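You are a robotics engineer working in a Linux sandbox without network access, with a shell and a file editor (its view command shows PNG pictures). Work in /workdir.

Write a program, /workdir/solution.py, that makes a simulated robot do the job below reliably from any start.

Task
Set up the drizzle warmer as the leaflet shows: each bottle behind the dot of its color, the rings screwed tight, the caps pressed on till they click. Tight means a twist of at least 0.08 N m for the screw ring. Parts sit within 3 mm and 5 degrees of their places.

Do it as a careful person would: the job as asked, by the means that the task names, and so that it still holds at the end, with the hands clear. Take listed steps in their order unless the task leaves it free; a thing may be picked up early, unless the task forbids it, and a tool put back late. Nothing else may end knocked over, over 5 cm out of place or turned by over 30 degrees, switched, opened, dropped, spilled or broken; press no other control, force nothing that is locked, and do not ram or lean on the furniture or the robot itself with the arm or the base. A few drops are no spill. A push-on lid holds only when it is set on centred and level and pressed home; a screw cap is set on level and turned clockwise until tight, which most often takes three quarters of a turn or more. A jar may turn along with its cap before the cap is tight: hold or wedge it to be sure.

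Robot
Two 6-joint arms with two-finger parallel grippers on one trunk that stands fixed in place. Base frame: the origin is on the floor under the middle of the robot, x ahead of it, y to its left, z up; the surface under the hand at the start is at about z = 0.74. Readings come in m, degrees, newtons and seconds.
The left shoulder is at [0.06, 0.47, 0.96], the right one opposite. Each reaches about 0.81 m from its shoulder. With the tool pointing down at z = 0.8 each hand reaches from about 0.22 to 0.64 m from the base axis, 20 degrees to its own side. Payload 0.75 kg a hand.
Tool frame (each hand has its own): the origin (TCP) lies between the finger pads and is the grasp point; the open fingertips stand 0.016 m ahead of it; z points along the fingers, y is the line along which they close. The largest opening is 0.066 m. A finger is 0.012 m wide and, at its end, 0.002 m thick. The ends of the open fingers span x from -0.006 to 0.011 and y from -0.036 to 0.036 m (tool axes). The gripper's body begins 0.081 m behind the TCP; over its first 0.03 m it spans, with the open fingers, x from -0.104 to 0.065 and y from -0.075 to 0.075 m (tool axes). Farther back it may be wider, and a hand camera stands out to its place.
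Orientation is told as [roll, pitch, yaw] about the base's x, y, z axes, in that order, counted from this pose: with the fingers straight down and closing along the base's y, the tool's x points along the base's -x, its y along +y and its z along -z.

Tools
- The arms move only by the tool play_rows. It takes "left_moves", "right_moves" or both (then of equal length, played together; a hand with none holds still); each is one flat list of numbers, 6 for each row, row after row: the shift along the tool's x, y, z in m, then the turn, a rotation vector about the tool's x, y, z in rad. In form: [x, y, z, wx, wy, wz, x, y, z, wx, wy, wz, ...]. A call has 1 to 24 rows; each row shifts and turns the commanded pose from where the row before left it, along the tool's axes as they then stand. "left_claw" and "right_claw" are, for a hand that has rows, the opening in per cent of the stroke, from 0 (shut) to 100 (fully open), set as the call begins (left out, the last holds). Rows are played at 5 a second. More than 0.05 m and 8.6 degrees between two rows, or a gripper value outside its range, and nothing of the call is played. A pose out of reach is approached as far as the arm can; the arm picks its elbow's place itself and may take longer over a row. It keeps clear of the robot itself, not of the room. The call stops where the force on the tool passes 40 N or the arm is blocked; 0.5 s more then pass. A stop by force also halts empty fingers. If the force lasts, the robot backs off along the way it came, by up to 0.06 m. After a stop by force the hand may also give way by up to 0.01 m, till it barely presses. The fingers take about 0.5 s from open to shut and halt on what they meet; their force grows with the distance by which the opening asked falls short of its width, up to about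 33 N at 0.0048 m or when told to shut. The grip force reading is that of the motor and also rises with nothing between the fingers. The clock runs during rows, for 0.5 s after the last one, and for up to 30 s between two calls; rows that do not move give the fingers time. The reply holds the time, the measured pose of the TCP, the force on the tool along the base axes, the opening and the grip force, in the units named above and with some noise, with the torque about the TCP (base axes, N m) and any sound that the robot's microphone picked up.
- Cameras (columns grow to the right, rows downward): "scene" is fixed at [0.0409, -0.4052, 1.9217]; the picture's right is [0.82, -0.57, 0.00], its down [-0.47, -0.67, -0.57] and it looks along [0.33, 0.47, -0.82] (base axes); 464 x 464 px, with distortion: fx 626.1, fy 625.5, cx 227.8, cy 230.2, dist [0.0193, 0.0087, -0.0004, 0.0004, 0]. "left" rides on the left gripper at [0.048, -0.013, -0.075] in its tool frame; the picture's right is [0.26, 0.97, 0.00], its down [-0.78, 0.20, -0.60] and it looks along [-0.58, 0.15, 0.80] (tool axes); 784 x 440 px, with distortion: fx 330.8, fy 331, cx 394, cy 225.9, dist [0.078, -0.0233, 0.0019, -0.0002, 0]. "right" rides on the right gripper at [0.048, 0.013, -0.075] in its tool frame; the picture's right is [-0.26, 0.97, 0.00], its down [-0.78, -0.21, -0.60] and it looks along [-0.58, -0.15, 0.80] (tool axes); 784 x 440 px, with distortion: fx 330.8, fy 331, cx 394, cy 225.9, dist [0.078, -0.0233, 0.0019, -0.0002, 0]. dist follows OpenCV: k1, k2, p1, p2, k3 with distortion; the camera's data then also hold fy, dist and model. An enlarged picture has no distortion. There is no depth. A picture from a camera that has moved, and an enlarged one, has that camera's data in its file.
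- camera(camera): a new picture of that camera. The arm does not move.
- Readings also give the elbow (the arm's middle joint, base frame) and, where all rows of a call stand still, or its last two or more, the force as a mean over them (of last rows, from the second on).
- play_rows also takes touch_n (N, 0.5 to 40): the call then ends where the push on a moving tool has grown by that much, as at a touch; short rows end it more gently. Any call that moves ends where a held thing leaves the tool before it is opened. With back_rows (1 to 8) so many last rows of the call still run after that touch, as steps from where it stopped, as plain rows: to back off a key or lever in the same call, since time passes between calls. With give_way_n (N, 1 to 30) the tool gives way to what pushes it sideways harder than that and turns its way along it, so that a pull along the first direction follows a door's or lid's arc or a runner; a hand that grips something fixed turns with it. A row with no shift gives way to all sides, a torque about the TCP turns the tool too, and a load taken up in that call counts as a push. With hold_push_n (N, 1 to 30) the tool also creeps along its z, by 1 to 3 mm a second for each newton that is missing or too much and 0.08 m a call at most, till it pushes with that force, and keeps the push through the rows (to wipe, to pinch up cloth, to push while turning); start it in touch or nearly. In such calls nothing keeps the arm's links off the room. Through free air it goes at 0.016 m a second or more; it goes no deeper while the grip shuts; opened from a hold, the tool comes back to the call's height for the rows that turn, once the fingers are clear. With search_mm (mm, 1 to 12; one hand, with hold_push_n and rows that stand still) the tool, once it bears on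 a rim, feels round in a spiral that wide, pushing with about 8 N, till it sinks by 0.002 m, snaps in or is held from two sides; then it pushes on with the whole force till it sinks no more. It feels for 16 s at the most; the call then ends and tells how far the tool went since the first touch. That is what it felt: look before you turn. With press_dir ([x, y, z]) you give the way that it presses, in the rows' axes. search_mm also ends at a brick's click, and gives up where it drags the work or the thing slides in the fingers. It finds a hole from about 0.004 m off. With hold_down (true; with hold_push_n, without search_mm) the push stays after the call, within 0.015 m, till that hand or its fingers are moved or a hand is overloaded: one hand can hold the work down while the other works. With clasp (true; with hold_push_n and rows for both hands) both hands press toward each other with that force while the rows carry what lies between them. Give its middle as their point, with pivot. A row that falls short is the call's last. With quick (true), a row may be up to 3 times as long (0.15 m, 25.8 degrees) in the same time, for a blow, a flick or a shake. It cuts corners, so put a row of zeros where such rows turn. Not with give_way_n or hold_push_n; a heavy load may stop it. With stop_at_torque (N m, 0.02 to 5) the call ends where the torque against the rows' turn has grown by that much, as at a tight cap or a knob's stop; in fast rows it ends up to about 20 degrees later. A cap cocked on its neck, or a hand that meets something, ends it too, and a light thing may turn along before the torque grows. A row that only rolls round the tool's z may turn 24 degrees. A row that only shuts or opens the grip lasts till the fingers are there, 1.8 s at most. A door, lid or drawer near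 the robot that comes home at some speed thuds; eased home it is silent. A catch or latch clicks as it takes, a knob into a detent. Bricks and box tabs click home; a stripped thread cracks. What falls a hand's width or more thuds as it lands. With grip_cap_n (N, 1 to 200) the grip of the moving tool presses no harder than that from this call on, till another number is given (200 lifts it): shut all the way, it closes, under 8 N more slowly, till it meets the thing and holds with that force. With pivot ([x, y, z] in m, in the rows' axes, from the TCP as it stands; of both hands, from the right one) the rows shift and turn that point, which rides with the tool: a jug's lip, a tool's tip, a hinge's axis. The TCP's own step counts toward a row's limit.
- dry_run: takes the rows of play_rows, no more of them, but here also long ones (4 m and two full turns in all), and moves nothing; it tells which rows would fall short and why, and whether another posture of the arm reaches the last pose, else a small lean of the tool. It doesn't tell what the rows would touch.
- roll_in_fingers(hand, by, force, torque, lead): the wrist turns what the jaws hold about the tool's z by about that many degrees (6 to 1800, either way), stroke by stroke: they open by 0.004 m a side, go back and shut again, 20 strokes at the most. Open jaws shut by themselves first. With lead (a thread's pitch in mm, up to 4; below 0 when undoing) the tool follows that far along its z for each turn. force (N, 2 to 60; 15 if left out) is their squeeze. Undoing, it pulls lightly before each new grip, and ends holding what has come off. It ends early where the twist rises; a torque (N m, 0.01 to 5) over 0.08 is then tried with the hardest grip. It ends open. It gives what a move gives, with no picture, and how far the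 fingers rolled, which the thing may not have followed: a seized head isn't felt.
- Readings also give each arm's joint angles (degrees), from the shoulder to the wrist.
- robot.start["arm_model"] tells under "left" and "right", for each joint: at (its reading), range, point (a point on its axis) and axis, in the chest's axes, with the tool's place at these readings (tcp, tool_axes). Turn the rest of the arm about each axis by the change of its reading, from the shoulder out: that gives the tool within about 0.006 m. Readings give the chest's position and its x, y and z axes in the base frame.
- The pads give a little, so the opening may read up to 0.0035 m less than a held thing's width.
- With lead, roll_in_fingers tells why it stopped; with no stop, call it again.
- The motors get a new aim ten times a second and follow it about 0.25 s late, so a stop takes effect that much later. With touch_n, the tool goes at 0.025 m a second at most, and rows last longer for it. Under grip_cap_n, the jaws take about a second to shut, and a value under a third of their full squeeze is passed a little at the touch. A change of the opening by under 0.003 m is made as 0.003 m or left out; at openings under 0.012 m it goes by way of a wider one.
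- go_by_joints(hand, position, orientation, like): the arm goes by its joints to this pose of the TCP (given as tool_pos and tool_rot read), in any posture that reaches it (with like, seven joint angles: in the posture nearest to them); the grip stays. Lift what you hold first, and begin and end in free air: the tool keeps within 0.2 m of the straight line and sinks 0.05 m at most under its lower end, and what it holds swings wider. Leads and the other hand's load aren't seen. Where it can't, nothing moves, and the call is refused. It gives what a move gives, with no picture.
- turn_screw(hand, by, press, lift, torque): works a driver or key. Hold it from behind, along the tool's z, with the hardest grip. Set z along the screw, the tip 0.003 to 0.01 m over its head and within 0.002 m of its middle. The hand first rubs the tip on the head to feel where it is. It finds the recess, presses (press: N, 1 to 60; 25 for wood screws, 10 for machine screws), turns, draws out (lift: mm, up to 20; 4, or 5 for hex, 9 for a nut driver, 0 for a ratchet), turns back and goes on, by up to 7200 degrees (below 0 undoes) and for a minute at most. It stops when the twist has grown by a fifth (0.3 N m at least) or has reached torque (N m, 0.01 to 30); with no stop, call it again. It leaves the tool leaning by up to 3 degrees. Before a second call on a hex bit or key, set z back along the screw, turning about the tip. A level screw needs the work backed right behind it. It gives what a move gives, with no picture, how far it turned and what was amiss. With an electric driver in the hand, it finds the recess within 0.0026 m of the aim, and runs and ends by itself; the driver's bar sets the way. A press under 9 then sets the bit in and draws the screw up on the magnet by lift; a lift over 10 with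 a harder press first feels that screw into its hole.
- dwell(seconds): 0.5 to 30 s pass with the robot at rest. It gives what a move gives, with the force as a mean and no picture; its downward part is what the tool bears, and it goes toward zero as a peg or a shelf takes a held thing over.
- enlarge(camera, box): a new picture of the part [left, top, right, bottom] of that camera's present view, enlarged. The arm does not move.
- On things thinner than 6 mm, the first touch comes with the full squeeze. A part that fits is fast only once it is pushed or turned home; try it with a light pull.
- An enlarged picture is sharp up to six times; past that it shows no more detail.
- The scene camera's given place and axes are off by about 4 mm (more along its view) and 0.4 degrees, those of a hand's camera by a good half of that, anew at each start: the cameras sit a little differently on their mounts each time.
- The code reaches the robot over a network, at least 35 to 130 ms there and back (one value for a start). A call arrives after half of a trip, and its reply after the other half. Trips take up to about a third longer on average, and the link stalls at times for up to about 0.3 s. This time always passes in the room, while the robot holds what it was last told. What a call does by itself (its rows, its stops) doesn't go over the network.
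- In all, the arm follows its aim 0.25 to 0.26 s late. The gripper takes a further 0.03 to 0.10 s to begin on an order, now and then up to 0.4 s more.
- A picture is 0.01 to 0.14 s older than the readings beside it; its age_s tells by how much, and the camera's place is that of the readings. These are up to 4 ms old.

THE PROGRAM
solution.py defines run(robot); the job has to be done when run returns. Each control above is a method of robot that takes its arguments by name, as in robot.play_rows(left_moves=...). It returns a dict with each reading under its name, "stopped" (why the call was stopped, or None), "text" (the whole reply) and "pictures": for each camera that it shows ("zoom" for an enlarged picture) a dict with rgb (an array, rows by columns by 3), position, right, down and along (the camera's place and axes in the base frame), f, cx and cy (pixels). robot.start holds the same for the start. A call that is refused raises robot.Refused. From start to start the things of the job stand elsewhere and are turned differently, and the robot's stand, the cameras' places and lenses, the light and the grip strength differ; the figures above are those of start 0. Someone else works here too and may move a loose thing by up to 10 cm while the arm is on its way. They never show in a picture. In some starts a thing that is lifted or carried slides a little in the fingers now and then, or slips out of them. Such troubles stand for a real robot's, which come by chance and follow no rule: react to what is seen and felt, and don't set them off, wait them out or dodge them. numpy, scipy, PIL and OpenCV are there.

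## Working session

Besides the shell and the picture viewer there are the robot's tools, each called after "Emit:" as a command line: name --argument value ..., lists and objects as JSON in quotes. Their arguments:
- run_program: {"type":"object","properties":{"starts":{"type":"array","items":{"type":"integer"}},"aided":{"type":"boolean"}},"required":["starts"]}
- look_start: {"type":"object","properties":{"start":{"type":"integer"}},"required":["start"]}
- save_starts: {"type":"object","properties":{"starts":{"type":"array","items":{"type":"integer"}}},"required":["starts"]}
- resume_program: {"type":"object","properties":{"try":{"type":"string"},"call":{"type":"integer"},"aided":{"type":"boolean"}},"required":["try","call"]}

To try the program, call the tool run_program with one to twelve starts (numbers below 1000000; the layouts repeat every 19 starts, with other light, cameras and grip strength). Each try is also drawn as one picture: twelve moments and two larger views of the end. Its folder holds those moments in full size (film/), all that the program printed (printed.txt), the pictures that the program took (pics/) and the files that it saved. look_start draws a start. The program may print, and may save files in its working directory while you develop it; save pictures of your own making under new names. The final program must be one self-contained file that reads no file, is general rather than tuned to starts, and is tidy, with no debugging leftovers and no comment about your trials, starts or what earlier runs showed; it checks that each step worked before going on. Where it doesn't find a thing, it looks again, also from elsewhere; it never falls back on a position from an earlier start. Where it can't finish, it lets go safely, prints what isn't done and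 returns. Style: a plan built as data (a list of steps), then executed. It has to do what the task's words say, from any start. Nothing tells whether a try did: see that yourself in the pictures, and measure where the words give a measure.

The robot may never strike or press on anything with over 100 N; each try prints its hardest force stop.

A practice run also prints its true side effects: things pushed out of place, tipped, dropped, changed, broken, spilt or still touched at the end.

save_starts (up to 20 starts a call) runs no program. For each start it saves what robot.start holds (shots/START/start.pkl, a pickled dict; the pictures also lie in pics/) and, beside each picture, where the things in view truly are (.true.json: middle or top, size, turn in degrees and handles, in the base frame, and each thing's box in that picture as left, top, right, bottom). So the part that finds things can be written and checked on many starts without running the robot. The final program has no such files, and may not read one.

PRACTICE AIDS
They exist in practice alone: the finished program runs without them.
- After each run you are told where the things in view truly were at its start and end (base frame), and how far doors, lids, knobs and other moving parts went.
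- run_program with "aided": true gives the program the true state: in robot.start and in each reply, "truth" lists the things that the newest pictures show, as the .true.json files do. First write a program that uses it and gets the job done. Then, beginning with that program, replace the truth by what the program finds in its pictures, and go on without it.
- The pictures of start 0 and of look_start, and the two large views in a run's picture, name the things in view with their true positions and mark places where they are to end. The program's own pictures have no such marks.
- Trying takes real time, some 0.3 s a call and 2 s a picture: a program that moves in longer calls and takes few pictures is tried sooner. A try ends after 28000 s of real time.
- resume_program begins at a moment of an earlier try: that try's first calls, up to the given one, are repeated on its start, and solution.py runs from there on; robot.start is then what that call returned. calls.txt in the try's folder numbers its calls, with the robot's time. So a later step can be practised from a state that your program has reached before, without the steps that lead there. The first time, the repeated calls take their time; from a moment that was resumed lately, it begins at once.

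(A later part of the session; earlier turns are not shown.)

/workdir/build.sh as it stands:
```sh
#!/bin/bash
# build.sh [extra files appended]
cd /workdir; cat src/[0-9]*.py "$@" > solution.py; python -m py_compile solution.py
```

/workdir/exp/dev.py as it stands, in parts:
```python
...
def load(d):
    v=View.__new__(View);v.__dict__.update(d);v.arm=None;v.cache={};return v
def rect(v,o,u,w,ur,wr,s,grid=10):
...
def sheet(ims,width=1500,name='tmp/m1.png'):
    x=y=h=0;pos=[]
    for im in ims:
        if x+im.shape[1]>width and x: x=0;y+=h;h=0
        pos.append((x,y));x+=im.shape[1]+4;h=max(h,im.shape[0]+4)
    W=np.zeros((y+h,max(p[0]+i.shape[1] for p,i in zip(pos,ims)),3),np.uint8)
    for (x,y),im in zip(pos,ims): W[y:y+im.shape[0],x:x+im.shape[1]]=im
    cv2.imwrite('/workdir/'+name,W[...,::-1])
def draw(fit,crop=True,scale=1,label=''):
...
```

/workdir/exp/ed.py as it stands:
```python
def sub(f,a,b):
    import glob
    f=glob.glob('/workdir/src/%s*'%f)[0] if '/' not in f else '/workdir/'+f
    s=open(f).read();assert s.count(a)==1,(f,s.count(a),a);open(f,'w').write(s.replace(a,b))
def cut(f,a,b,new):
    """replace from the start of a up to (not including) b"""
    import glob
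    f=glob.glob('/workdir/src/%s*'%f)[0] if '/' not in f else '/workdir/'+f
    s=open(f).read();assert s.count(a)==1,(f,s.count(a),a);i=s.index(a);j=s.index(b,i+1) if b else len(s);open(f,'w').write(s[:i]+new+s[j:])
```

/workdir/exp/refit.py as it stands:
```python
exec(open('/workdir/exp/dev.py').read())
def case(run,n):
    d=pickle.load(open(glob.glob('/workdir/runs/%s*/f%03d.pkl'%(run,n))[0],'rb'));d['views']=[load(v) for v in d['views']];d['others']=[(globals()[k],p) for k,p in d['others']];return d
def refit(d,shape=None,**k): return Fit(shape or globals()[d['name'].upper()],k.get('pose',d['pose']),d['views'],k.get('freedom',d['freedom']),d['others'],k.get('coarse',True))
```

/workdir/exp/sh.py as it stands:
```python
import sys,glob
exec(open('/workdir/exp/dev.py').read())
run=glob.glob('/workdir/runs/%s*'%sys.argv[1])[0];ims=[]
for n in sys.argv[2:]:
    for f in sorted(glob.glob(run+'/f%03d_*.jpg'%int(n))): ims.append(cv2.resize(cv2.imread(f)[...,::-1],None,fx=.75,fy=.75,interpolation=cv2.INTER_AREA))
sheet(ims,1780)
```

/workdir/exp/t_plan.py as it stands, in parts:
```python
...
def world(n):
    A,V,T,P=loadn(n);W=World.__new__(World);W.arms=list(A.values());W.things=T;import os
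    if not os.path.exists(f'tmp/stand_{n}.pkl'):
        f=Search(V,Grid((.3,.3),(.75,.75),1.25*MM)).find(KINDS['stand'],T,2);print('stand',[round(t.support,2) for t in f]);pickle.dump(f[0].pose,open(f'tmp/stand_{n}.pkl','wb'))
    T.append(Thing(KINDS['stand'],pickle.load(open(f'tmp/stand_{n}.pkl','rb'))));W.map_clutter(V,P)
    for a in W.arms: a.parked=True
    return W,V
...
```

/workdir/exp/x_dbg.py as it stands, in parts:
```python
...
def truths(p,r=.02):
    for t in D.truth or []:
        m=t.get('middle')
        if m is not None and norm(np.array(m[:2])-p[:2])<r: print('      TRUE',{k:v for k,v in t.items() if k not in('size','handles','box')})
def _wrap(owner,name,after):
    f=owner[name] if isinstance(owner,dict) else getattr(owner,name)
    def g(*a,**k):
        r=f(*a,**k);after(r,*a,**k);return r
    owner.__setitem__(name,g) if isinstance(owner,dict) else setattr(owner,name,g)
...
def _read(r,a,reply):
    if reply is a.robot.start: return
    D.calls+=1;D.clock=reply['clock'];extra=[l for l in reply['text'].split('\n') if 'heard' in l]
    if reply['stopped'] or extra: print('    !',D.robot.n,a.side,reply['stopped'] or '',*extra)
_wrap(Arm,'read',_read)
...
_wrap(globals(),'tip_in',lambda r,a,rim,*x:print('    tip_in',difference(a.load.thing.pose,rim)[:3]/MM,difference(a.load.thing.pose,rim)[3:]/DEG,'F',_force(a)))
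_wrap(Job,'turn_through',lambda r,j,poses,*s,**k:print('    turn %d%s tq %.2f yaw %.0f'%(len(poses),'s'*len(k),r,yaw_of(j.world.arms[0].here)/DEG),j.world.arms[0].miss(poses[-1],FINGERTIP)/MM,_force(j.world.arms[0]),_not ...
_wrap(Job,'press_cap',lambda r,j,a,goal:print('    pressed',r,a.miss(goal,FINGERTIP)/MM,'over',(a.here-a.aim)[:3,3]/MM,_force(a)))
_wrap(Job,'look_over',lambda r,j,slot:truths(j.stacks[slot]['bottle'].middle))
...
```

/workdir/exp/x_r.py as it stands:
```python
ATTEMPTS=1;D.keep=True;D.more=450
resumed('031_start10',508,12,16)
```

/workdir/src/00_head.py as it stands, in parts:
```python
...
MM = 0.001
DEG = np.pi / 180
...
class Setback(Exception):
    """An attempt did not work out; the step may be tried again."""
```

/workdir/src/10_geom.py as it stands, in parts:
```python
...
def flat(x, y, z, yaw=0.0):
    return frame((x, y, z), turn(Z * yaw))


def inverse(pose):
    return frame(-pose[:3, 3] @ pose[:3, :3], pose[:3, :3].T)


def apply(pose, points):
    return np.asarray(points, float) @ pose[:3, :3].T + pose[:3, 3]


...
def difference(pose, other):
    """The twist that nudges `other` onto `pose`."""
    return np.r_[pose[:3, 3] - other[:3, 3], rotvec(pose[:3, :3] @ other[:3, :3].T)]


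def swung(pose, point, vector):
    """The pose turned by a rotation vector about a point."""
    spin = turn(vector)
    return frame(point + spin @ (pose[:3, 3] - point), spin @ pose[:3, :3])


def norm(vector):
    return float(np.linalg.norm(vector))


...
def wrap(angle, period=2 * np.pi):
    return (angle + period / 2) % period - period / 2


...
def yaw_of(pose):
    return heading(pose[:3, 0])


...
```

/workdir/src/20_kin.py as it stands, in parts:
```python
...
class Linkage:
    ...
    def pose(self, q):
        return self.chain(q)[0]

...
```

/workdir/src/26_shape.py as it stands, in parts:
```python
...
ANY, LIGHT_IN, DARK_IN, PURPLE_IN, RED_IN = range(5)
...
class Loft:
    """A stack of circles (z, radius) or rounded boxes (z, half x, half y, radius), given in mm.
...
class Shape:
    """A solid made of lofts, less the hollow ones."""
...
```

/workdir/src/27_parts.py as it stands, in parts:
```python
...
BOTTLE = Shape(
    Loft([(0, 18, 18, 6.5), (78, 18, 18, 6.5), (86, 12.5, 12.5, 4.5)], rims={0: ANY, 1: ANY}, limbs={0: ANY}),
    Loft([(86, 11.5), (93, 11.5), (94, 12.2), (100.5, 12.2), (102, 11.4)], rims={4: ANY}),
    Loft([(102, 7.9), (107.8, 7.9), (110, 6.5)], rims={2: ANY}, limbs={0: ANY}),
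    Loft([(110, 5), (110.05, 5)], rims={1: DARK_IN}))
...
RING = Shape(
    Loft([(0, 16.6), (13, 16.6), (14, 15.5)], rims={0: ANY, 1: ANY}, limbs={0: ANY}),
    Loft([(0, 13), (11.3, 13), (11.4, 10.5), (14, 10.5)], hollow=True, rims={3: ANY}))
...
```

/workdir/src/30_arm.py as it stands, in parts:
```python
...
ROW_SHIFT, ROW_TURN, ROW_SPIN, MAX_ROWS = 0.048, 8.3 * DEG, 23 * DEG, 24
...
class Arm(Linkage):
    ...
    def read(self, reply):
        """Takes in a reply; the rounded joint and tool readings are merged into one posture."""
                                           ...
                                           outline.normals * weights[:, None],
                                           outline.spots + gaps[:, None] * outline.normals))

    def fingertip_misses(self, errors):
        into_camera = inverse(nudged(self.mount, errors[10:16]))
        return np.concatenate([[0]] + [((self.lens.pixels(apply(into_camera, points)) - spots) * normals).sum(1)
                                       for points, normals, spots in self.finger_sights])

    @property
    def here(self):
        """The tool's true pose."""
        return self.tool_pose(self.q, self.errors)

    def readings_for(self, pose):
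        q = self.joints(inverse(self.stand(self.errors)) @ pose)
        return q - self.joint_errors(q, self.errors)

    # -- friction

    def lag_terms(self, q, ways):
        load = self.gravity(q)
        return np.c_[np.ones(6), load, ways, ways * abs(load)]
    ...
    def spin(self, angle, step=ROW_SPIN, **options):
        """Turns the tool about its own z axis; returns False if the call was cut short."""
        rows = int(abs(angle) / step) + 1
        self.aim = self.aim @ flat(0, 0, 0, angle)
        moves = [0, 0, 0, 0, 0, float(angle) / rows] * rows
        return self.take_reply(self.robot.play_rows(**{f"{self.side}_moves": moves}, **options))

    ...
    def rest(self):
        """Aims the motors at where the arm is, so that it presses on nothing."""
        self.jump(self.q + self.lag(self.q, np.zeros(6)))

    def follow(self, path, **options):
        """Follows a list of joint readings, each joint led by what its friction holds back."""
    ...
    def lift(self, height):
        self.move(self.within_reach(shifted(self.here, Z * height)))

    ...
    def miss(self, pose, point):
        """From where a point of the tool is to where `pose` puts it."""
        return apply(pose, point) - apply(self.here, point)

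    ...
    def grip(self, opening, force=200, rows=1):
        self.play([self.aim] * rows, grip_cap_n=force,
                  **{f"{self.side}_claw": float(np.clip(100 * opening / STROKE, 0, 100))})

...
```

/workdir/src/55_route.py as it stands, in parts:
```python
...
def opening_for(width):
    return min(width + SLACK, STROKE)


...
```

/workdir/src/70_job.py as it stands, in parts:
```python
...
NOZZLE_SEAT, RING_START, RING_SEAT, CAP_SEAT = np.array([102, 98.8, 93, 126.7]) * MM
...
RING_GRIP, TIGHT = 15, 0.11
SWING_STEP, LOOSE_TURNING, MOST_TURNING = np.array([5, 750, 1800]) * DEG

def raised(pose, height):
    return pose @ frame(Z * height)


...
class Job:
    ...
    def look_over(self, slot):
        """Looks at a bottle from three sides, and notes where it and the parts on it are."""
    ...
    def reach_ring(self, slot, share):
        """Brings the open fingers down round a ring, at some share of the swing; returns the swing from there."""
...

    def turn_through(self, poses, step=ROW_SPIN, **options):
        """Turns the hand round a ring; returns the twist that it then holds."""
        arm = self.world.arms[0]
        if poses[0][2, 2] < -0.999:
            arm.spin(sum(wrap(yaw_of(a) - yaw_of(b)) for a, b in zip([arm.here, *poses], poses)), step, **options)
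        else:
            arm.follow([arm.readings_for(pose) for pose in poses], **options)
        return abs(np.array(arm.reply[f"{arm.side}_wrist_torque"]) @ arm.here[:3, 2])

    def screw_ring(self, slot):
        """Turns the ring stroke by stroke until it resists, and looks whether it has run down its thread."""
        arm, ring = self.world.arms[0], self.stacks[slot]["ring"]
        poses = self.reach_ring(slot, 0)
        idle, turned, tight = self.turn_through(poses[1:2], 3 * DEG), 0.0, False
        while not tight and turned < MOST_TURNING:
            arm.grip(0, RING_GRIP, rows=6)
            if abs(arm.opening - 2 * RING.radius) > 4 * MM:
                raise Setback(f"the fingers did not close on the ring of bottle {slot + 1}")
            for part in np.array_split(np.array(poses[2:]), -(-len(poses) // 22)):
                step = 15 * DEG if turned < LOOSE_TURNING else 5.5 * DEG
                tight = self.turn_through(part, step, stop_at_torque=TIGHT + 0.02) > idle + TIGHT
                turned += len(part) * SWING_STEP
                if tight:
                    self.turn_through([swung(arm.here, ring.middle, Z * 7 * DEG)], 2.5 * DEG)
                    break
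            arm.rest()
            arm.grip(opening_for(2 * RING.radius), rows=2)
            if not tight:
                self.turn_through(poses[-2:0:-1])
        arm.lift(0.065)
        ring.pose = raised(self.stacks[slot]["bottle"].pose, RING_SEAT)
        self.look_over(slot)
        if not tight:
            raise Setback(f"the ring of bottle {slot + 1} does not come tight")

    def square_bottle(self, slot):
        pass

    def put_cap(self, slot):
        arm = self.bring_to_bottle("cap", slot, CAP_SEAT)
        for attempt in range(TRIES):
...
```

```bash
cd /workdir && python - <<'E'
exec(open('exp/ed.py').read())
cut('70','    def turn_through(','    def square_bottle','''    def turn_through(self, poses, step=ROW_SPIN, **options):
        """Turns the hand round a ring; returns False if the turn was cut short."""
        arm = self.world.arms[0]
        if poses[0][2, 2] < -0.999:
            arm.spin(sum(wrap(yaw_of(a) - yaw_of(b)) for a, b in zip([arm.here, *poses], poses)), step, **options)
        else:
            arm.follow([arm.readings_for(pose) for pose in poses], **options)
        return not arm.reply["stopped"]

    def turn_by(self, slot, angle):
        """Turns the hand a little about a bottle's axis; returns the twist that it then holds."""
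        arm, axis = self.world.arms[0], self.stacks[slot]["bottle"].middle
        self.turn_through([swung(arm.here, axis, Z * angle * share) for share in (0.5, 1)], 2 * DEG)
        return arm.twist

    def hold_ring(self, slot, force):
        arm = self.world.arms[0]
        arm.grip(0, force, rows=6)
        if abs(arm.opening - 2 * RING.radius) > 4 * MM:
            raise Setback(f"the fingers did not close on the ring of bottle {slot + 1}")

    def release_ring(self):
        arm = self.world.arms[0]
        arm.rest()
        arm.grip(opening_for(2 * RING.radius), rows=2)

    def screw_ring(self, slot):
        """Turns the ring stroke by stroke until it resists; the bottle, dragged along, is turned back."""
        arm = self.world.arms[0]
        poses = self.reach_ring(slot, 0)
        idle, turned, tight = self.turn_by(slot, -SWING_STEP), 0.0, False
        while not tight and turned < MOST_TURNING:
            self.hold_ring(slot, RING_GRIP * max(turned / TIGHT_TURNING, 1))
            for part in np.array_split(np.array(poses[2:]), -(-len(poses) // 22)):
                step = (15 if turned < TIGHT_TURNING / 2 else 5.5) * DEG
                went_on = self.turn_through(part, step, stop_at_torque=TIGHT + 0.02)
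                turned += len(part) * SWING_STEP
                if not went_on:
                    arm.rest()
                tight = (arm.twist if went_on else self.turn_by(slot, -3 * DEG)) > idle + TIGHT
                if tight or not went_on:
                    break
            if tight:
                self.turn_by(slot, BOTTLE_PLAY)
            self.release_ring()
            if not tight:
                reached = int(np.argmin([abs(wrap(yaw_of(pose) - yaw_of(arm.here))) for pose in poses]))
                self.turn_through(poses[max(reached, 1):0:-1])
        arm.lift(0.065)
        self.stacks[slot]["ring"].pose = raised(self.stacks[slot]["bottle"].pose, RING_SEAT)
        self.look_over(slot)
        if not tight:
            raise Setback(f"the ring of bottle {slot + 1} does not come tight")

''')
sub('70','SWING_STEP, LOOSE_TURNING, MOST_TURNING = np.array([5, 750, 1800]) * DEG','SWING_STEP, BOTTLE_PLAY, TIGHT_TURNING, MOST_TURNING = np.array([5, 7, 1300, 1900]) * DEG')
sub('30','''    def readings_for(self''','''    @property
    def twist(self):
        """The torque about the tool's z axis."""
        return abs(np.array(self.reply[f"{self.side}_wrist_torque"]) @ self.here[:3, 2])

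    def readings_for(self''')
sub('30','''        rows = int(abs(angle) / step) + 1
''','''        rows = min(int(abs(angle) / step) + 1, MAX_ROWS)
''')
cut('exp/x_dbg.py',"_wrap(Job,'turn_through'","_wrap(Job,'press_cap'","""def _turned(r,j,poses,*s,**k):
    a=j.world.arms[0];e=a.miss(poses[-1],Z*.011)/MM
    print(' %d%s:%.2f'%(len(poses),'s'*len(k),a.twist),e if norm(e)>2 else '',end='' if r else 'STOP\\n')
_wrap(Job,'turn_through',_turned)
_wrap(Job,'screw_ring',lambda r,j,s:print())
""")
sub('exp/x_dbg.py',"reply['stopped'] or '',*extra)","(reply['stopped'] or '')[:90],*extra)")
E
./build.sh exp/x_dbg.py exp/x_r.py
```

```text
(no output)
```

Emit:
resume_program --try "031_start10" --call 508 --aided true

```text
start 10: the program ran to its end; ended at 1140 s after 451 calls; force stops 0; side effects: ww ring2 is still touched; picture: runs/036_start10/film.png
truly, at the start (base frame, m): drizzle warmer middle [0.506, 0.204, 0.765], turned -97.0 degrees; warmer liner middle [0.385, 0.156, 0.763], turned -91.0 degrees; warmer cover middle [0.272, 0.163, 0.746], turned -96.0 degrees; pink candy bottle middle [0.394, 0.387, 0.795], turned -83.0 degrees; piping nozzle middle [0.543, 0.015, 0.756], turned -164.0 degrees; white candy bottle middle [0.385, 0.326, 0.795], turned -104.0 degrees; piping nozzle middle [0.464, -0.212, 0.756], turned -166.0 degrees; chocolate bottle middle [0.476, 0.496, 0.795], turned -85.0 degrees; piping nozzle middle [0.331, -0.027, 0.756], turned 95.0 degrees; blue candy bottle middle [0.322, 0.479, 0.795], turned 30.0 degrees; piping nozzle middle [0.395, -0.033, 0.756], turned 66.0 degrees; candy thermometer middle [0.295, 0.345, 0.749], turned 170.0 degrees; screw ring middle [0.261, -0.107, 0.747], turned -89.0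 degrees; tip cap middle [0.397, -0.222, 0.749], turned -99.0 degrees; screw ring middle [0.337, -0.095, 0.747], turned -96.0 degrees; tip cap middle [0.414, -0.106, 0.749], turned -102.0 degrees
truly, at the end (base frame, m): drizzle warmer middle [0.506, 0.205, 0.765], turned -97.0 degrees; warmer liner middle [0.519, 0.202, 0.779], turned -97.0 degrees; warmer cover middle [0.52, 0.202, 0.802], turned -97.0 degrees; pink candy bottle middle [0.53, 0.286, 0.815], turned -98.0 degrees; piping nozzle middle [0.509, 0.118, 0.882], turned -100.0 degrees; white candy bottle middle [0.523, 0.23, 0.815], turned -98.0 degrees; piping nozzle middle [0.516, 0.174, 0.878], turned -135.0 degrees; chocolate bottle middle [0.516, 0.174, 0.815], turned -100.0 degrees; blue candy bottle middle [0.509, 0.118, 0.819], turned -14.0 degrees; piping nozzle middle [0.523, 0.23, 0.878], turned 87.0 degrees; screw ring middle [0.516, 0.174, 0.86], turned -103.0 degrees; tip cap middle [0.397, -0.222, 0.749], turned -99.0 degrees; tip cap middle [0.414, -0.106, 0.749], turned -102.0 degrees; screw ring middle [0.51, 0.118, 0.866], turned -130.0 degrees; tip cap middle [0.343, -0.159, 0.749], turned -81.0 degrees; screw ring middle [0.523, 0.23, 0.86], turned -80.0 degrees
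[ 0.0  0.0  0.0]
    took 31.7 off [-0.2  0.0 -1.0]
    f66 check_hold ring sup 0.67 sh 0.85 d [-0.2  0.4  0.3] [ 0.7  0.2  0.0]
    f67 sight_top nozzle sup 0.70 sh 0.83 d [-1.5  1.0  0.1] [ 0.0  0.0  0.0]
    drop miss [ 0.2 -0.4  6.8] q [-38.7  42.1  54.7   0.9  74.5   0.4] dq [-0.0 -0.6 -0.2  0.0  0.3  0.0]
    drop miss [-0.1 -0.2 -2.9] q [-38.7  41.4  54.0   0.9  75.3   0.4] dq [-0.0  0.1  0.5  0.0 -0.5  0.0]
    drop miss [-0.6 -0.0 -3.5] q [-38.7  42.2  58.5   1.0  69.6   0.3] dq [-0.0  0.4 -0.2 -0.1  0.2  0.1]
    set_on [  0.6   0.0 -24.5] F [ 1.0 -1.2  4.0]
    lower miss [-1.5  0.9 -2.4] F [ 3.4 -0.7  7.7]
    f68 sight_top spout sup 0.63 sh 0.69 d [ 0.1 -1.5  0.0] [ 0.0  0.0  0.0]
    drop miss [ 0.1 -1.7  6.4] q [ -38.7   51.1   46.4    1.0   81.7 -148.1] dq [-0.2 -0.3 -0.7  0.2  0.7 -0.3]
 2:0.05  20s:0.01  20s:0.05  19s:0.01  60:0.03  20s:0.02 [ 0.3 -1.7 -1.5] 20s:0.03 [-0.3 -1.4 -2.0] 19s:0.03  60:0.01 [ 0.1 -1.7  1.5] 20s:0.01 Traceback (most recent call last):
  File "solution.py", line 2559, in run
    else: work_off(job,PLAN[first:last])
          ~~~~~~~~^^^^^^^^^^^^^^^^^^^^^^
  File "solution.py", line 2441, in work_off
    if step in undone and attempt(job, step):
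                          ~~~~~~~^^^^^^^^^^^
  File "solution.py", line 2517, in attempt
    return _attempt(job,step)
  File "solution.py", line 2422, in attempt
    step.action(job, *step.arguments)
    ~~~~~~~~~~~^^^^^^^^^^^^^^^^^^^^^^
  File "solution.py", line 2243, in put_ring
    self.screw_ring(slot)
    ~~~~~~~~~~~~~~~^^^^^^
  File "solution.py", line 2482, in g
    r=f(*a,**k);after(r,*a,**k);return r
  File "solution.py", line 2326, in screw_ring
    went_on = self.turn_through(part, step, stop_at_torque=TIGHT + 0.02)
  File "solution.py", line 2482, in g
    r=f(*a,**k);after(r,*a,**k);return r
  File "solution.py", line 2295, in turn_through
    arm.spin(sum(wrap(yaw_of(a) - yaw_of(b)) for a, b in zip([arm.here, *poses], poses)), step, **options)
    ~~~~~~~~^^^^^^^^^^^^^^^^^^^^^^^^^^^^^^^^^^^^^^^^^^^^^^^^^^^^^^^^^^^^^^^^^^^^^^^^^^^^^^^^^^^^^^^^^^^^^^
  File "solution.py", line 820, in spin
    return self.take_reply(self.robot.play_rows(**{f"{self.side}_moves": moves}, **options))
                           ~~~~~~~~~~~~~~~~~~~~^^^^^^^^^^^^^^^^^^^^^^^^^^^^^^^^^^^^^^^^^^^^
  File "solution.py", line 2527, in g
    if s.n>D.limit: raise KeyError('call limit')
                    ^^^^^^^^^^^^^^^^^^^^^^^^^^^^
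KeyError: 'call limit'
calls 959 clock 1135.4 real 825
```

```bash
cd /workdir && sed -E 's/ q \[.*//; s/stopped in row.*torque.*/TQ/' runs/036_start10/printed.txt | head -95 | cut -c1-230
```

```text
== 12 ring screwed tight on bottle 1 call 508 t 0
  take ring left [337.4 -94.3 747.0] lean 0 pitch 15  cost 2.0 -> seat call 508
    f42 take ring sup 0.75 sh 1.00 d [-0.3  0.7  0.0] [ 0.0  0.0  0.0]
    took 31.7 off [-1.0  0.0 -1.2]
    f43 check_hold ring sup 0.72 sh 0.85 d [ 0.7 -0.0 -0.2] [-0.3 -1.0  0.0]
    f44 sight_top nozzle sup 0.63 sh 0.82 d [-0.4 -0.1  0.1] [ 0.0  0.0  0.0]
    set_on [  0.2   0.2 -27.7] F [ 1.1 -0.5  3.5]
    lower miss [-2.0  1.2 -1.0] F [ 0.9 -0.1 11.8]
    f45 sight_top spout sup 0.67 sh 0.67 d [ 0.3 -0.8  0.0] [ 0.0  0.0  0.0]
 2:0.03  20s:0.08  20s:0.07  19s:0.03  60:0.01  20s:0.09  20s:0.06  19s:0.02  60:0.01  20s:0.01  20s:0.06  19s:0.03  60:0.03 [ 0.2 -1.7  1.5] 20s:0.04  20s:0.05     ! 582 left TQ
 19s:0.04 [-0.8 -2.4  1.0]STOP
 2:0.02  48:0.02 [-1.3 -2.4  0.6]    ! 589 left TQ
 20s:0.01 [-1.0 -1.8  1.1]STOP
 2:0.00  5:0.03 [-1.0 -2.1  0.9]    ! 596 left TQ
 20s:0.02 [-1.0 -2.0  0.7]STOP
 2:0.02  3:0.01 [-1.3 -1.9  0.6]    ! 603 left TQ
 20s:0.05 [-1.4 -1.6  0.3]STOP
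 2:0.01  3:0.01 [-1.5 -1.2  1.1]    ! 610 left TQ
 20s:0.02 [-1.5 -1.3  1.0]STOP
 2:0.06  3:0.06 [-1.4 -1.1  1.7]    ! 617 left TQ
 20s:0.01 [-1.5 -1.2  1.5]STOP
 2:0.02  2:0.01 [-1.7 -1.1  2.6]    ! 624 left TQ
 20s:0.01 [-1.6 -1.1  2.5]STOP
 2:0.01  2:0.02 [-1.8 -1.2  3.5]    ! 631 left TQ
 20s:0.03 [-1.9 -1.2  3.3]STOP
 2:0.03  2:0.04 [-2.3 -0.9  3.9]    ! 638 left TQ
 20s:0.06 [-1.9  0.4  4.0]STOP
 2:0.02  2:0.02 [-1.6  0.6  3.7]    f46 look_over bottle sup 0.55 sh 0.34 d [ 1.8  1.6 -0.0] [-0.3  0.3 -1.1]
    f47 look_over nozzle sup 0.62 sh 0.56 d [ 1.9  1.6 -0.3] [-0.2 -0.8  0.0]
    f48 look_over ring sup 0.62 sh 0.81 d [ 0.8  2.0 -0.3] [ 0.0  0.5  0.0]
ring screwed tight on bottle 1: the ring of bottle 1 does not come tight
== 13 ring screwed tight on bottle 2 call 654 t 733
  take ring left [449.4 -38.4 747.0] lean 0 pitch 22  cost 2.7 -> seat call 654
    f49 take ring sup 0.78 sh 1.00 d [-0.3  0.5  0.2] [ 0.0  0.0  0.0]
    took 31.9 off [ 0.7  0.0 -0.7]
    f50 check_hold ring sup 0.77 sh 0.85 d [ 0.9  0.4  0.0] [ 0.3 -1.0 -0.0]
    f51 sight_top nozzle sup 0.64 sh 0.72 d [ 0.0 -0.1  0.0] [ 0.0  0.0  0.0]
    set_on [ -0.2  -0.1 -27.5] F [ 1.3 -0.5  5.0]
    lower miss [-1.4 -0.4 -1.4] F [-3.5  2.4  9.6]
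    f52 sight_top spout sup 0.60 sh 0.68 d [-1.3 -0.3  0.1] [ 0.0  0.0  0.0]
 2:0.07  20s:0.02  20s:0.04  19s:0.03  60:0.03  20s:0.02  20s:0.02  19s:0.05  60:0.03 [-2.0 -0.6 -1.4] 20s:0.03  20s:0.02  19s:0.05  60:0.05 [-2.0 -1.1 -1.1] 20s:0.04  20s:0.02     ! 727 left TQ
 19s:0.02 [-3.1 -4.1 -0.6]STOP
 2:0.10  53:0.01 [-4.0 -4.3 -1.3]    ! 734 left TQ
 20s:0.02 [-2.3 -1.3 -0.6]STOP
 2:0.03  4:0.02 [-2.8 -1.1 -0.7]    ! 741 left TQ
 20s:0.06 [-2.0  0.5 -0.9]STOP
 2:0.05  4:0.03 [-2.5  1.0 -0.7]    ! 748 left TQ
 20s:0.03 [-2.1  1.0 -0.8]STOP
 2:0.21  2:0.05     f53 look_over bottle sup 0.59 sh 0.39 d [ 1.4  0.9 -0.2] [-0.4  0.0 -4.2]
    f54 look_over nozzle sup 0.58 sh 0.57 d [ 1.0  1.7 -0.5] [-1.0  0.7  0.0]
    f55 look_over ring sup 0.61 sh 0.76 d [ 0.6  1.6 -0.4] [-0.3  0.9 -0.0]

== 14 ring screwed tight on bottle 3 call 762 t 884
  take ring left [ 260.9 -107.3  746.9] lean 0 pitch -22  cost 3.8 -> seat call 762
    f56 take ring sup 0.72 sh 1.00 d [-0.9  0.1 -0.0] [ 0.0  0.0  0.0]
    drop miss [-0.8 -1.8  3.4]
    took 31.3 off [-1.3  0.0 -1.2]
    f57 check_hold ring sup 0.67 sh 0.85 d [-0.4 -0.4 -1.6] [-2.0  0.9  0.0]
    f58 sight_top nozzle sup 0.65 sh 0.86 d [-0.1 -0.6  0.1] [ 0.0  0.0  0.0]
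    drop miss [-0.0 -1.0  3.3]
    settle left [-0.6  0.3 -0.5]
    drop miss [-1.3 -0.5 -3.8]
    set_on [  1.3   0.5 -24.2] F [ 1.1 -0.8  3.7]
    lower miss [-0.3  1.3 -0.9] F [-0.7  1.0  8.7]
    f59 sight_top spout sup 0.68 sh 0.68 d [ 1.9  2.1  0.1] [ 0.0  0.0  0.0]
 2:0.02  20s:0.02  20s:0.00  19s:0.01  60:0.02  20s:0.01  20s:0.05  19s:0.00  60:0.01  20s:0.01  20s:0.06  19s:0.01 [ 1.2  0.4 -1.6] 60:0.03  20s:0.01 [ 1.2  1.5 -2.2] 20s:0.08 [ 1.3  0.8 -2.1]    ! 850 left TQ
 19s:0.02 [ 1.3 -0.1 -3.1]STOP
 2:0.30  2:0.04     f60 look_over bottle sup 0.46 sh 0.38 d [-0.3 -0.1  0.0] [-0.0  0.1  0.4]
    f61 look_over nozzle sup 0.69 sh 0.56 d [-2.3 -0.0 -0.1] [ 0.8 -0.4  0.0]
    f62 look_over ring sup 0.62 sh 0.85 d [-1.9 -0.2  0.1] [ 0.0 -0.9 -0.0]

== 15 ring screwed tight on bottle 4 call 864 t 1023
  take ring right [ 556.2 -114.0  747.0] lean 0 pitch 15  cost 5.2 -> [ 340.0    5.0  740.0] call 864
    f63 take ring sup 0.73 sh 1.00 d [-0.2 -0.6  0.2] [ 0.0  0.0  0.0]
    took 31.7 off [-0.1  0.0 -0.7]
    f64 check_hold ring sup 0.72 sh 0.85 d [ 0.3  0.6 -0.6] [ 0.9 -0.6 -0.0]
  take ring left [ 340.0    5.0  747.0] lean 0 pitch 7  cost 0.3 -> seat call 894
    f65 take ring sup 0.74 sh 1.00 d [-0.6 -0.8 -0.0] [ 0.0  0.0  0.0]
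    took 31.7 off [-0.2  0.0 -1.0]
    f66 check_hold ring sup 0.67 sh 0.85 d [-0.2  0.4  0.3] [ 0.7  0.2  0.0]
    f67 sight_top nozzle sup 0.70 sh 0.83 d [-1.5  1.0  0.1] [ 0.0  0.0  0.0]
    drop miss [ 0.2 -0.4  6.8]
    drop miss [-0.1 -0.2 -2.9]
    drop miss [-0.6 -0.0 -3.5]
    set_on [  0.6   0.0 -24.5] F [ 1.0 -1.2  4.0]
    lower miss [-1.5  0.9 -2.4] F [ 3.4 -0.7  7.7]
    f68 sight_top spout sup 0.63 sh 0.69 d [ 0.1 -1.5  0.0] [ 0.0  0.0  0.0]
    drop miss [ 0.1 -1.7  6.4]
 2:0.05  20s:0.01  20s:0.05  19s:0.01  60:0.03  20s:0.02 [ 0.3 -1.7 -1.5] 20s:0.03 [-0.3 -1.4 -2.0] 19s:0.03  60:0.01 [ 0.1 -1.7  1.5] 20s:0.01 Traceback (most recent call last):
  File "solution.py", line 2559, in run
    else: work_off(job,PLAN[first:last])
          ~~~~~~~~^^^^^^^^^^^^^^^^^^^^^^
  File "solution.py", line 2441, in work_off
    if step in undone and attempt(job, step):
                          ~~~~~~~^^^^^^^^^^^
```

```bash
cd /workdir && python - <<'E'
import json,glob
T=json.load(open(glob.glob('shots/10/pics/*scene*true.json')[0]))
print(type(T), T.keys() if isinstance(T,dict) else '')
for t in (T if isinstance(T,list) else T['things'])[:5]: print(t)
E
python exp/sh.py 036 46 53 60 ; grep -c TRUE runs/036*/printed.txt
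```

```text
<class 'dict'> dict_keys(['time_s', 'things'])
{'name': 'drizzle warmer', 'centre': [0.506, 0.204, 0.765], 'size': [0.304, 0.115, 0.05], 'yaw': -97.0, 'tilt': 0, 'foot_top_z': [0.74, 0.79], 'box': [199, 173, 283, 282]}
{'name': 'warmer liner', 'centre': [0.385, 0.156, 0.763], 'size': [0.23, 0.05, 0.046], 'yaw': -91.0, 'tilt': 0, 'foot_top_z': [0.74, 0.786], 'box': [155, 207, 213, 299]}
{'name': 'warmer cover', 'centre': [0.272, 0.163, 0.746], 'size': [0.238, 0.058, 0.013], 'yaw': -96.0, 'tilt': 0, 'foot_top_z': [0.74, 0.753], 'box': [104, 227, 149, 317]}
{'name': 'pink candy bottle', 'centre': [0.394, 0.387, 0.795], 'size': [0.036, 0.036, 0.11], 'yaw': -83.0, 'tilt': 0, 'foot_top_z': [0.74, 0.85], 'box': [146, 154, 156, 198]}
{'name': 'piping nozzle', 'centre': [0.543, 0.015, 0.756], 'size': [0.024, 0.024, 0.033], 'yaw': -164.0, 'tilt': 0, 'foot_top_z': [0.74, 0.773], 'box': [282, 270, 295, 289]}
0
```

View /workdir/tmp/m1.png

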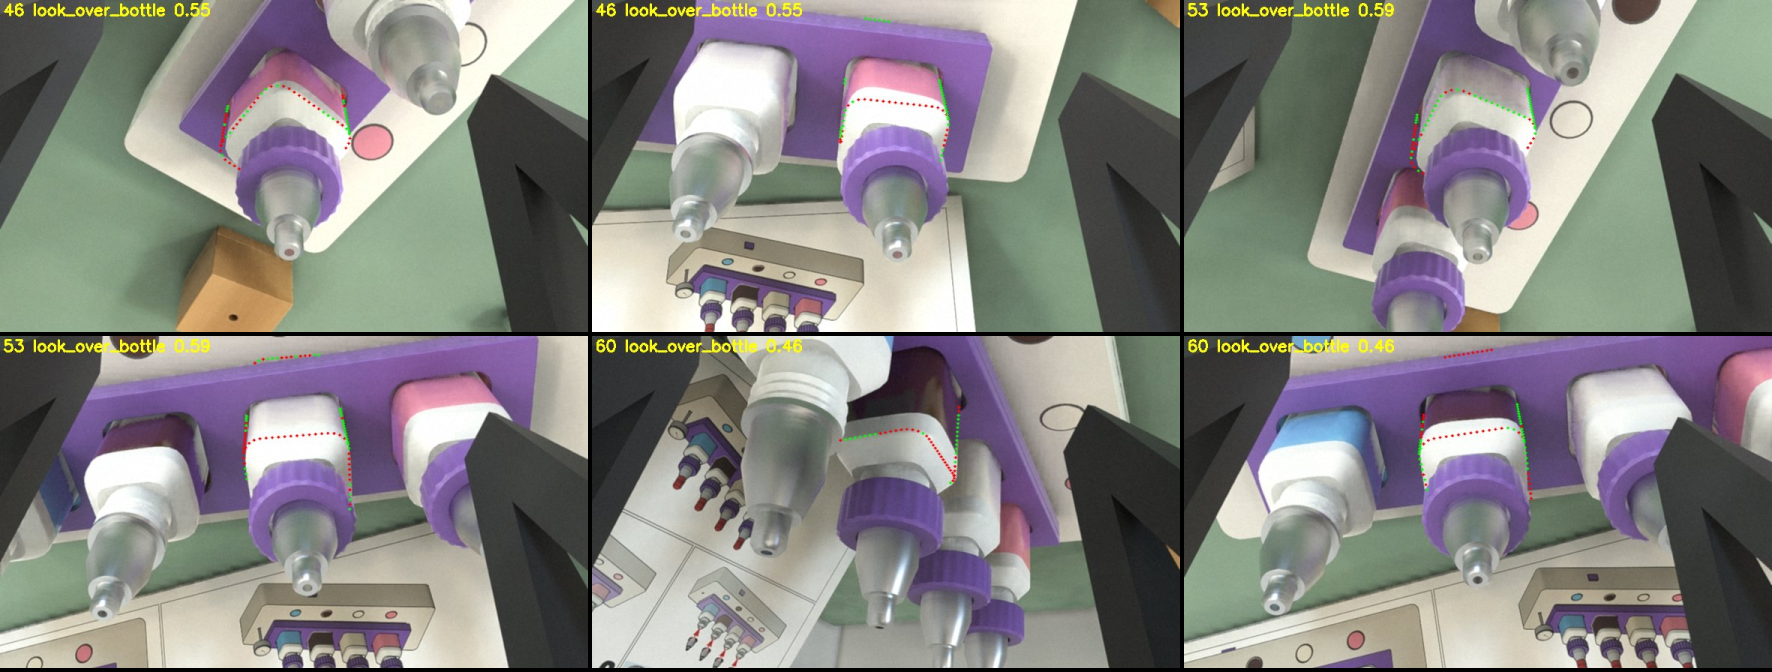

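```bash
cd /workdir && sed -i "s/m=t.get('middle')/m=t.get('centre')/; s/if k not in('size','handles','box')/if k in('name','centre','yaw','tilt')/" exp/x_dbg.py && python - <<'E'
exec(open('exp/refit.py').read())
d=case('036',46);r=refit(case('036',48));P=flat(*r.pose[:2,3],.76,-98*DEG+np.pi/2)
print(len(d['views']),r.pose[:3,3])
ims=[]
for v in d['views']:
    e=apply(inverse(P),v.eye);k=int(np.argmax([e[0],e[1],-e[0],-e[1]]));Q=P@flat(0,0,0,k*np.pi/2);print(e)
    ims.append(rect(v,apply(Q,X*.018),Q[:3,1],Z,(-25,25),(45,95),9,5))
for z in (.076,.086):
  for v in d['views']: ims.append(rect(v,apply(P,Z*z),P[:3,0],P[:3,1],(-25,25),(-25,25),9,5))
sheet(ims,1400)
E
```

```text
3 [ 0.53  0.29  0.85]
[ 0.07 -0.08  0.26]
[-0.11 -0.02  0.26]
[-0.01  0.14  0.23]
```

View /workdir/tmp/m1.png

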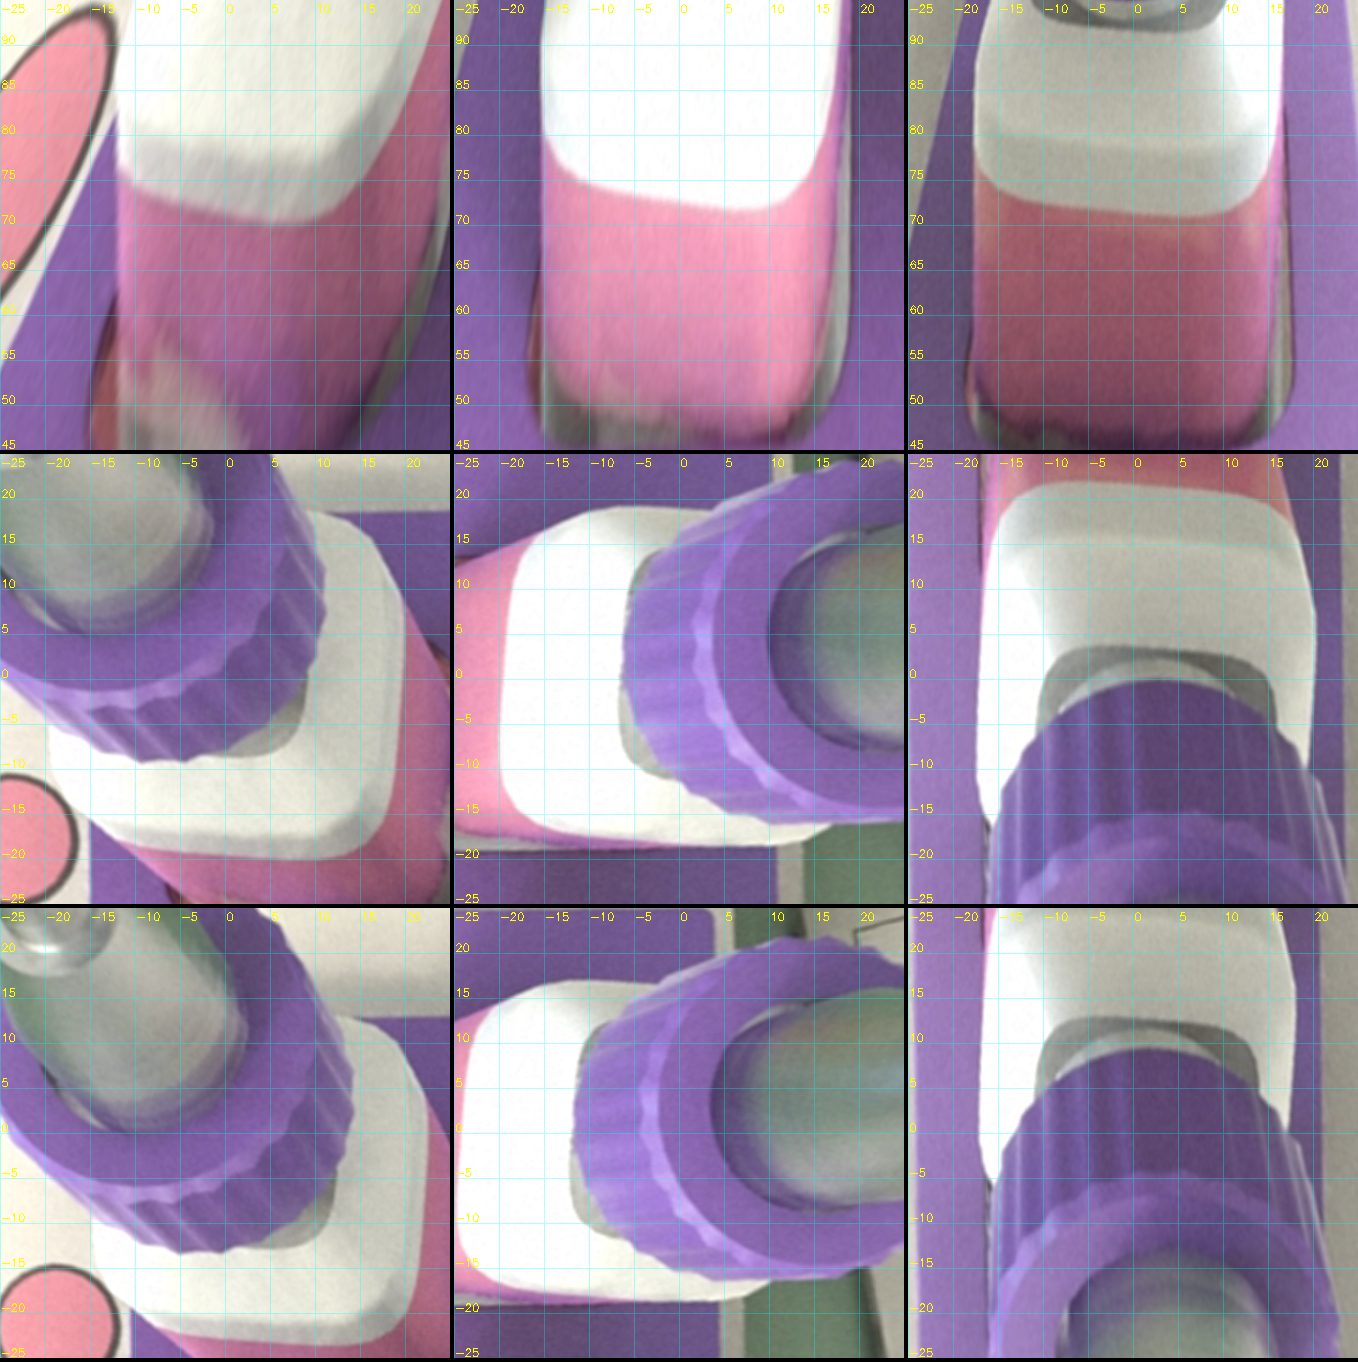

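```bash
cd /workdir && ls runs/031*/f*.pkl | tr '\n' ' '; python - <<'E'
exec(open('exp/refit.py').read())
C=[case('036',n) for n in (46,53,60)]
def mk(a=72,b=78.5,r=6.5,h=12.4,r2=4.5,t=86,w=18,rims=(1,2,3)):
    return Shape(Loft([(47,w,w,r),(a,w,w,r),(b,w,w,r),(t,h,h,r2)],rims={k:ANY for k in rims},limbs={0:ANY}),*BOTTLE.lofts[1:2])
for k in [{},dict(r=7.5),dict(r=8.5),dict(r=7.5,r2=5.5),dict(r=7.5,a=71.5),dict(r=7.5,a=72.5),dict(r=7.5,b=78),dict(r=7.5,b=79),dict(r=7.5,h=12),dict(r=7.5,h=12.8),dict(r=7.5,w=17.8),dict(r=7.5,rims=(1,3))]:
    F=[refit(d,mk(**k)) for d in C];print(k,np.array([f.support for f in F]),[difference(f.pose,d['pose'])[[2,5]]/[MM,DEG] for f,d in zip(F,C)])
E
```

```text
runs/031_start10/f001.pkl runs/031_start10/f002.pkl runs/031_start10/f003.pkl {} [ 0.51  0.55  0.50] [array([-0.13, -3.84]), array([-0.75, -4.26]), array([-0.16, -4.71])]
{'r': 7.5} [ 0.56  0.50  0.52] [array([-0.22, -4.02]), array([-0.15, -1.70]), array([-0.18, -3.88])]
{'r': 8.5} [ 0.59  0.51  0.61] [array([-0.55, -4.94]), array([-0.20, -2.13]), array([-0.16, -4.29])]
{'r': 7.5, 'r2': 5.5} [ 0.56  0.51  0.54] [array([-0.47, -3.88]), array([-0.21, -0.36]), array([-0.22, -2.98])]
{'r': 7.5, 'a': 71.5} [ 0.57  0.52  0.52] [array([-0.33, -4.03]), array([-0.25, -3.84]), array([ 0.15, -2.98])]
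{'r': 7.5, 'a': 72.5} [ 0.54  0.44  0.47] [array([-0.14, -3.84]), array([-0.55, -0.19]), array([-0.21, -2.41])]
{'r': 7.5, 'b': 78} [ 0.55  0.49  0.51] [array([-0.08, -3.80]), array([-0.23, -1.76]), array([-0.16, -3.09])]
{'r': 7.5, 'b': 79} [ 0.55  0.47  0.54] [array([-0.26, -4.02]), array([-0.38,  1.15]), array([-0.26, -3.50])]
{'r': 7.5, 'h': 12} [ 0.55  0.50  0.52] [array([-0.58, -3.80]), array([-0.30, -0.20]), array([-0.29, -3.37])]
{'r': 7.5, 'h': 12.8} [ 0.54  0.50  0.51] [array([ 0.04, -3.67]), array([ 0.04, -1.10]), array([-0.07, -3.01])]
{'r': 7.5, 'w': 17.8} [ 0.57  0.49  0.56] [array([-0.65, -4.04]), array([-0.16, -1.77]), array([-0.28, -3.12])]
{'r': 7.5, 'rims': (1, 3)} [ 0.60  0.57  0.60] [array([ 0.03, -3.59]), array([-0.17, -0.53]), array([-0.03, -3.19])]
```

```bash
cd /workdir && cat > tmp/o.py <<'E'
exec(open('exp/refit.py').read())
C=[case('036',n) for n in (46,53,60)]
def mk(a=72,b=78.5,r=8.5,h=12.4,r2=5.5,t=86,w=18,rims=(1,2,3)):
    return Shape(Loft([(47,w,w,r),(a,w,w,r),(b,w,w,r),(t,h,h,r2)],rims={k:ANY for k in rims},limbs={0:ANY}),*BOTTLE.lofts[1:2])
P=[refit(d,mk()).pose for d in C]
p=dict(a=72,b=78.5,r=8.5,h=12.4,r2=5.5,t=86,w=18)
def score(p):
    F=[refit(d,mk(**p),pose=q,coarse=False) for d,q in zip(C,P)];return np.mean([f.support for f in F]),F
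best,F=score(p)
for it in range(2):
  for k,s in dict(r=1,w=.2,a=.5,b=.5,h=.3,r2=1).items():
    for sg in(1,-1):
      for _ in range(4):
        q=dict(p);q[k]+=sg*s/(it+1);sc,G=score(q)
        if sc>best: best,p,F=sc,q,G;P=[f.pose for f in F]
        else: break
  print(p,best,[(round(f.support,2),difference(f.pose,d['pose'])[[2,3,4,5]]/[MM,DEG,DEG,DEG]) for f,d in zip(F,C)],flush=True)
sheet([i for f in F for i in draw(f,True,1.6)],1500)
E
time python tmp/o.py
```

```text
{'a': 72, 'b': 79.0, 'r': 8.5, 'h': 12.1, 'r2': 5.5, 't': 86, 'w': 18} 0.6175309127155665 [(0.62, array([-0.94, -0.05,  0.06, -5.08])), (0.57, array([-1.31,  0.49, -0.25, -4.36])), (0.66, array([-0.32, -0.42, -0.06, -3.63]))]
{'a': 72, 'b': 79.0, 'r': 9.0, 'h': 12.1, 'r2': 5.5, 't': 86, 'w': 18} 0.6242175497861019 [(0.63, array([-0.96, -0.01,  0.08, -5.44])), (0.54, array([-1.28,  0.48, -0.22, -4.28])), (0.69, array([-0.35, -0.45, -0.28, -4.23]))]
real	0m13.638s
user	0m13.780s
sys	0m0.064s
```

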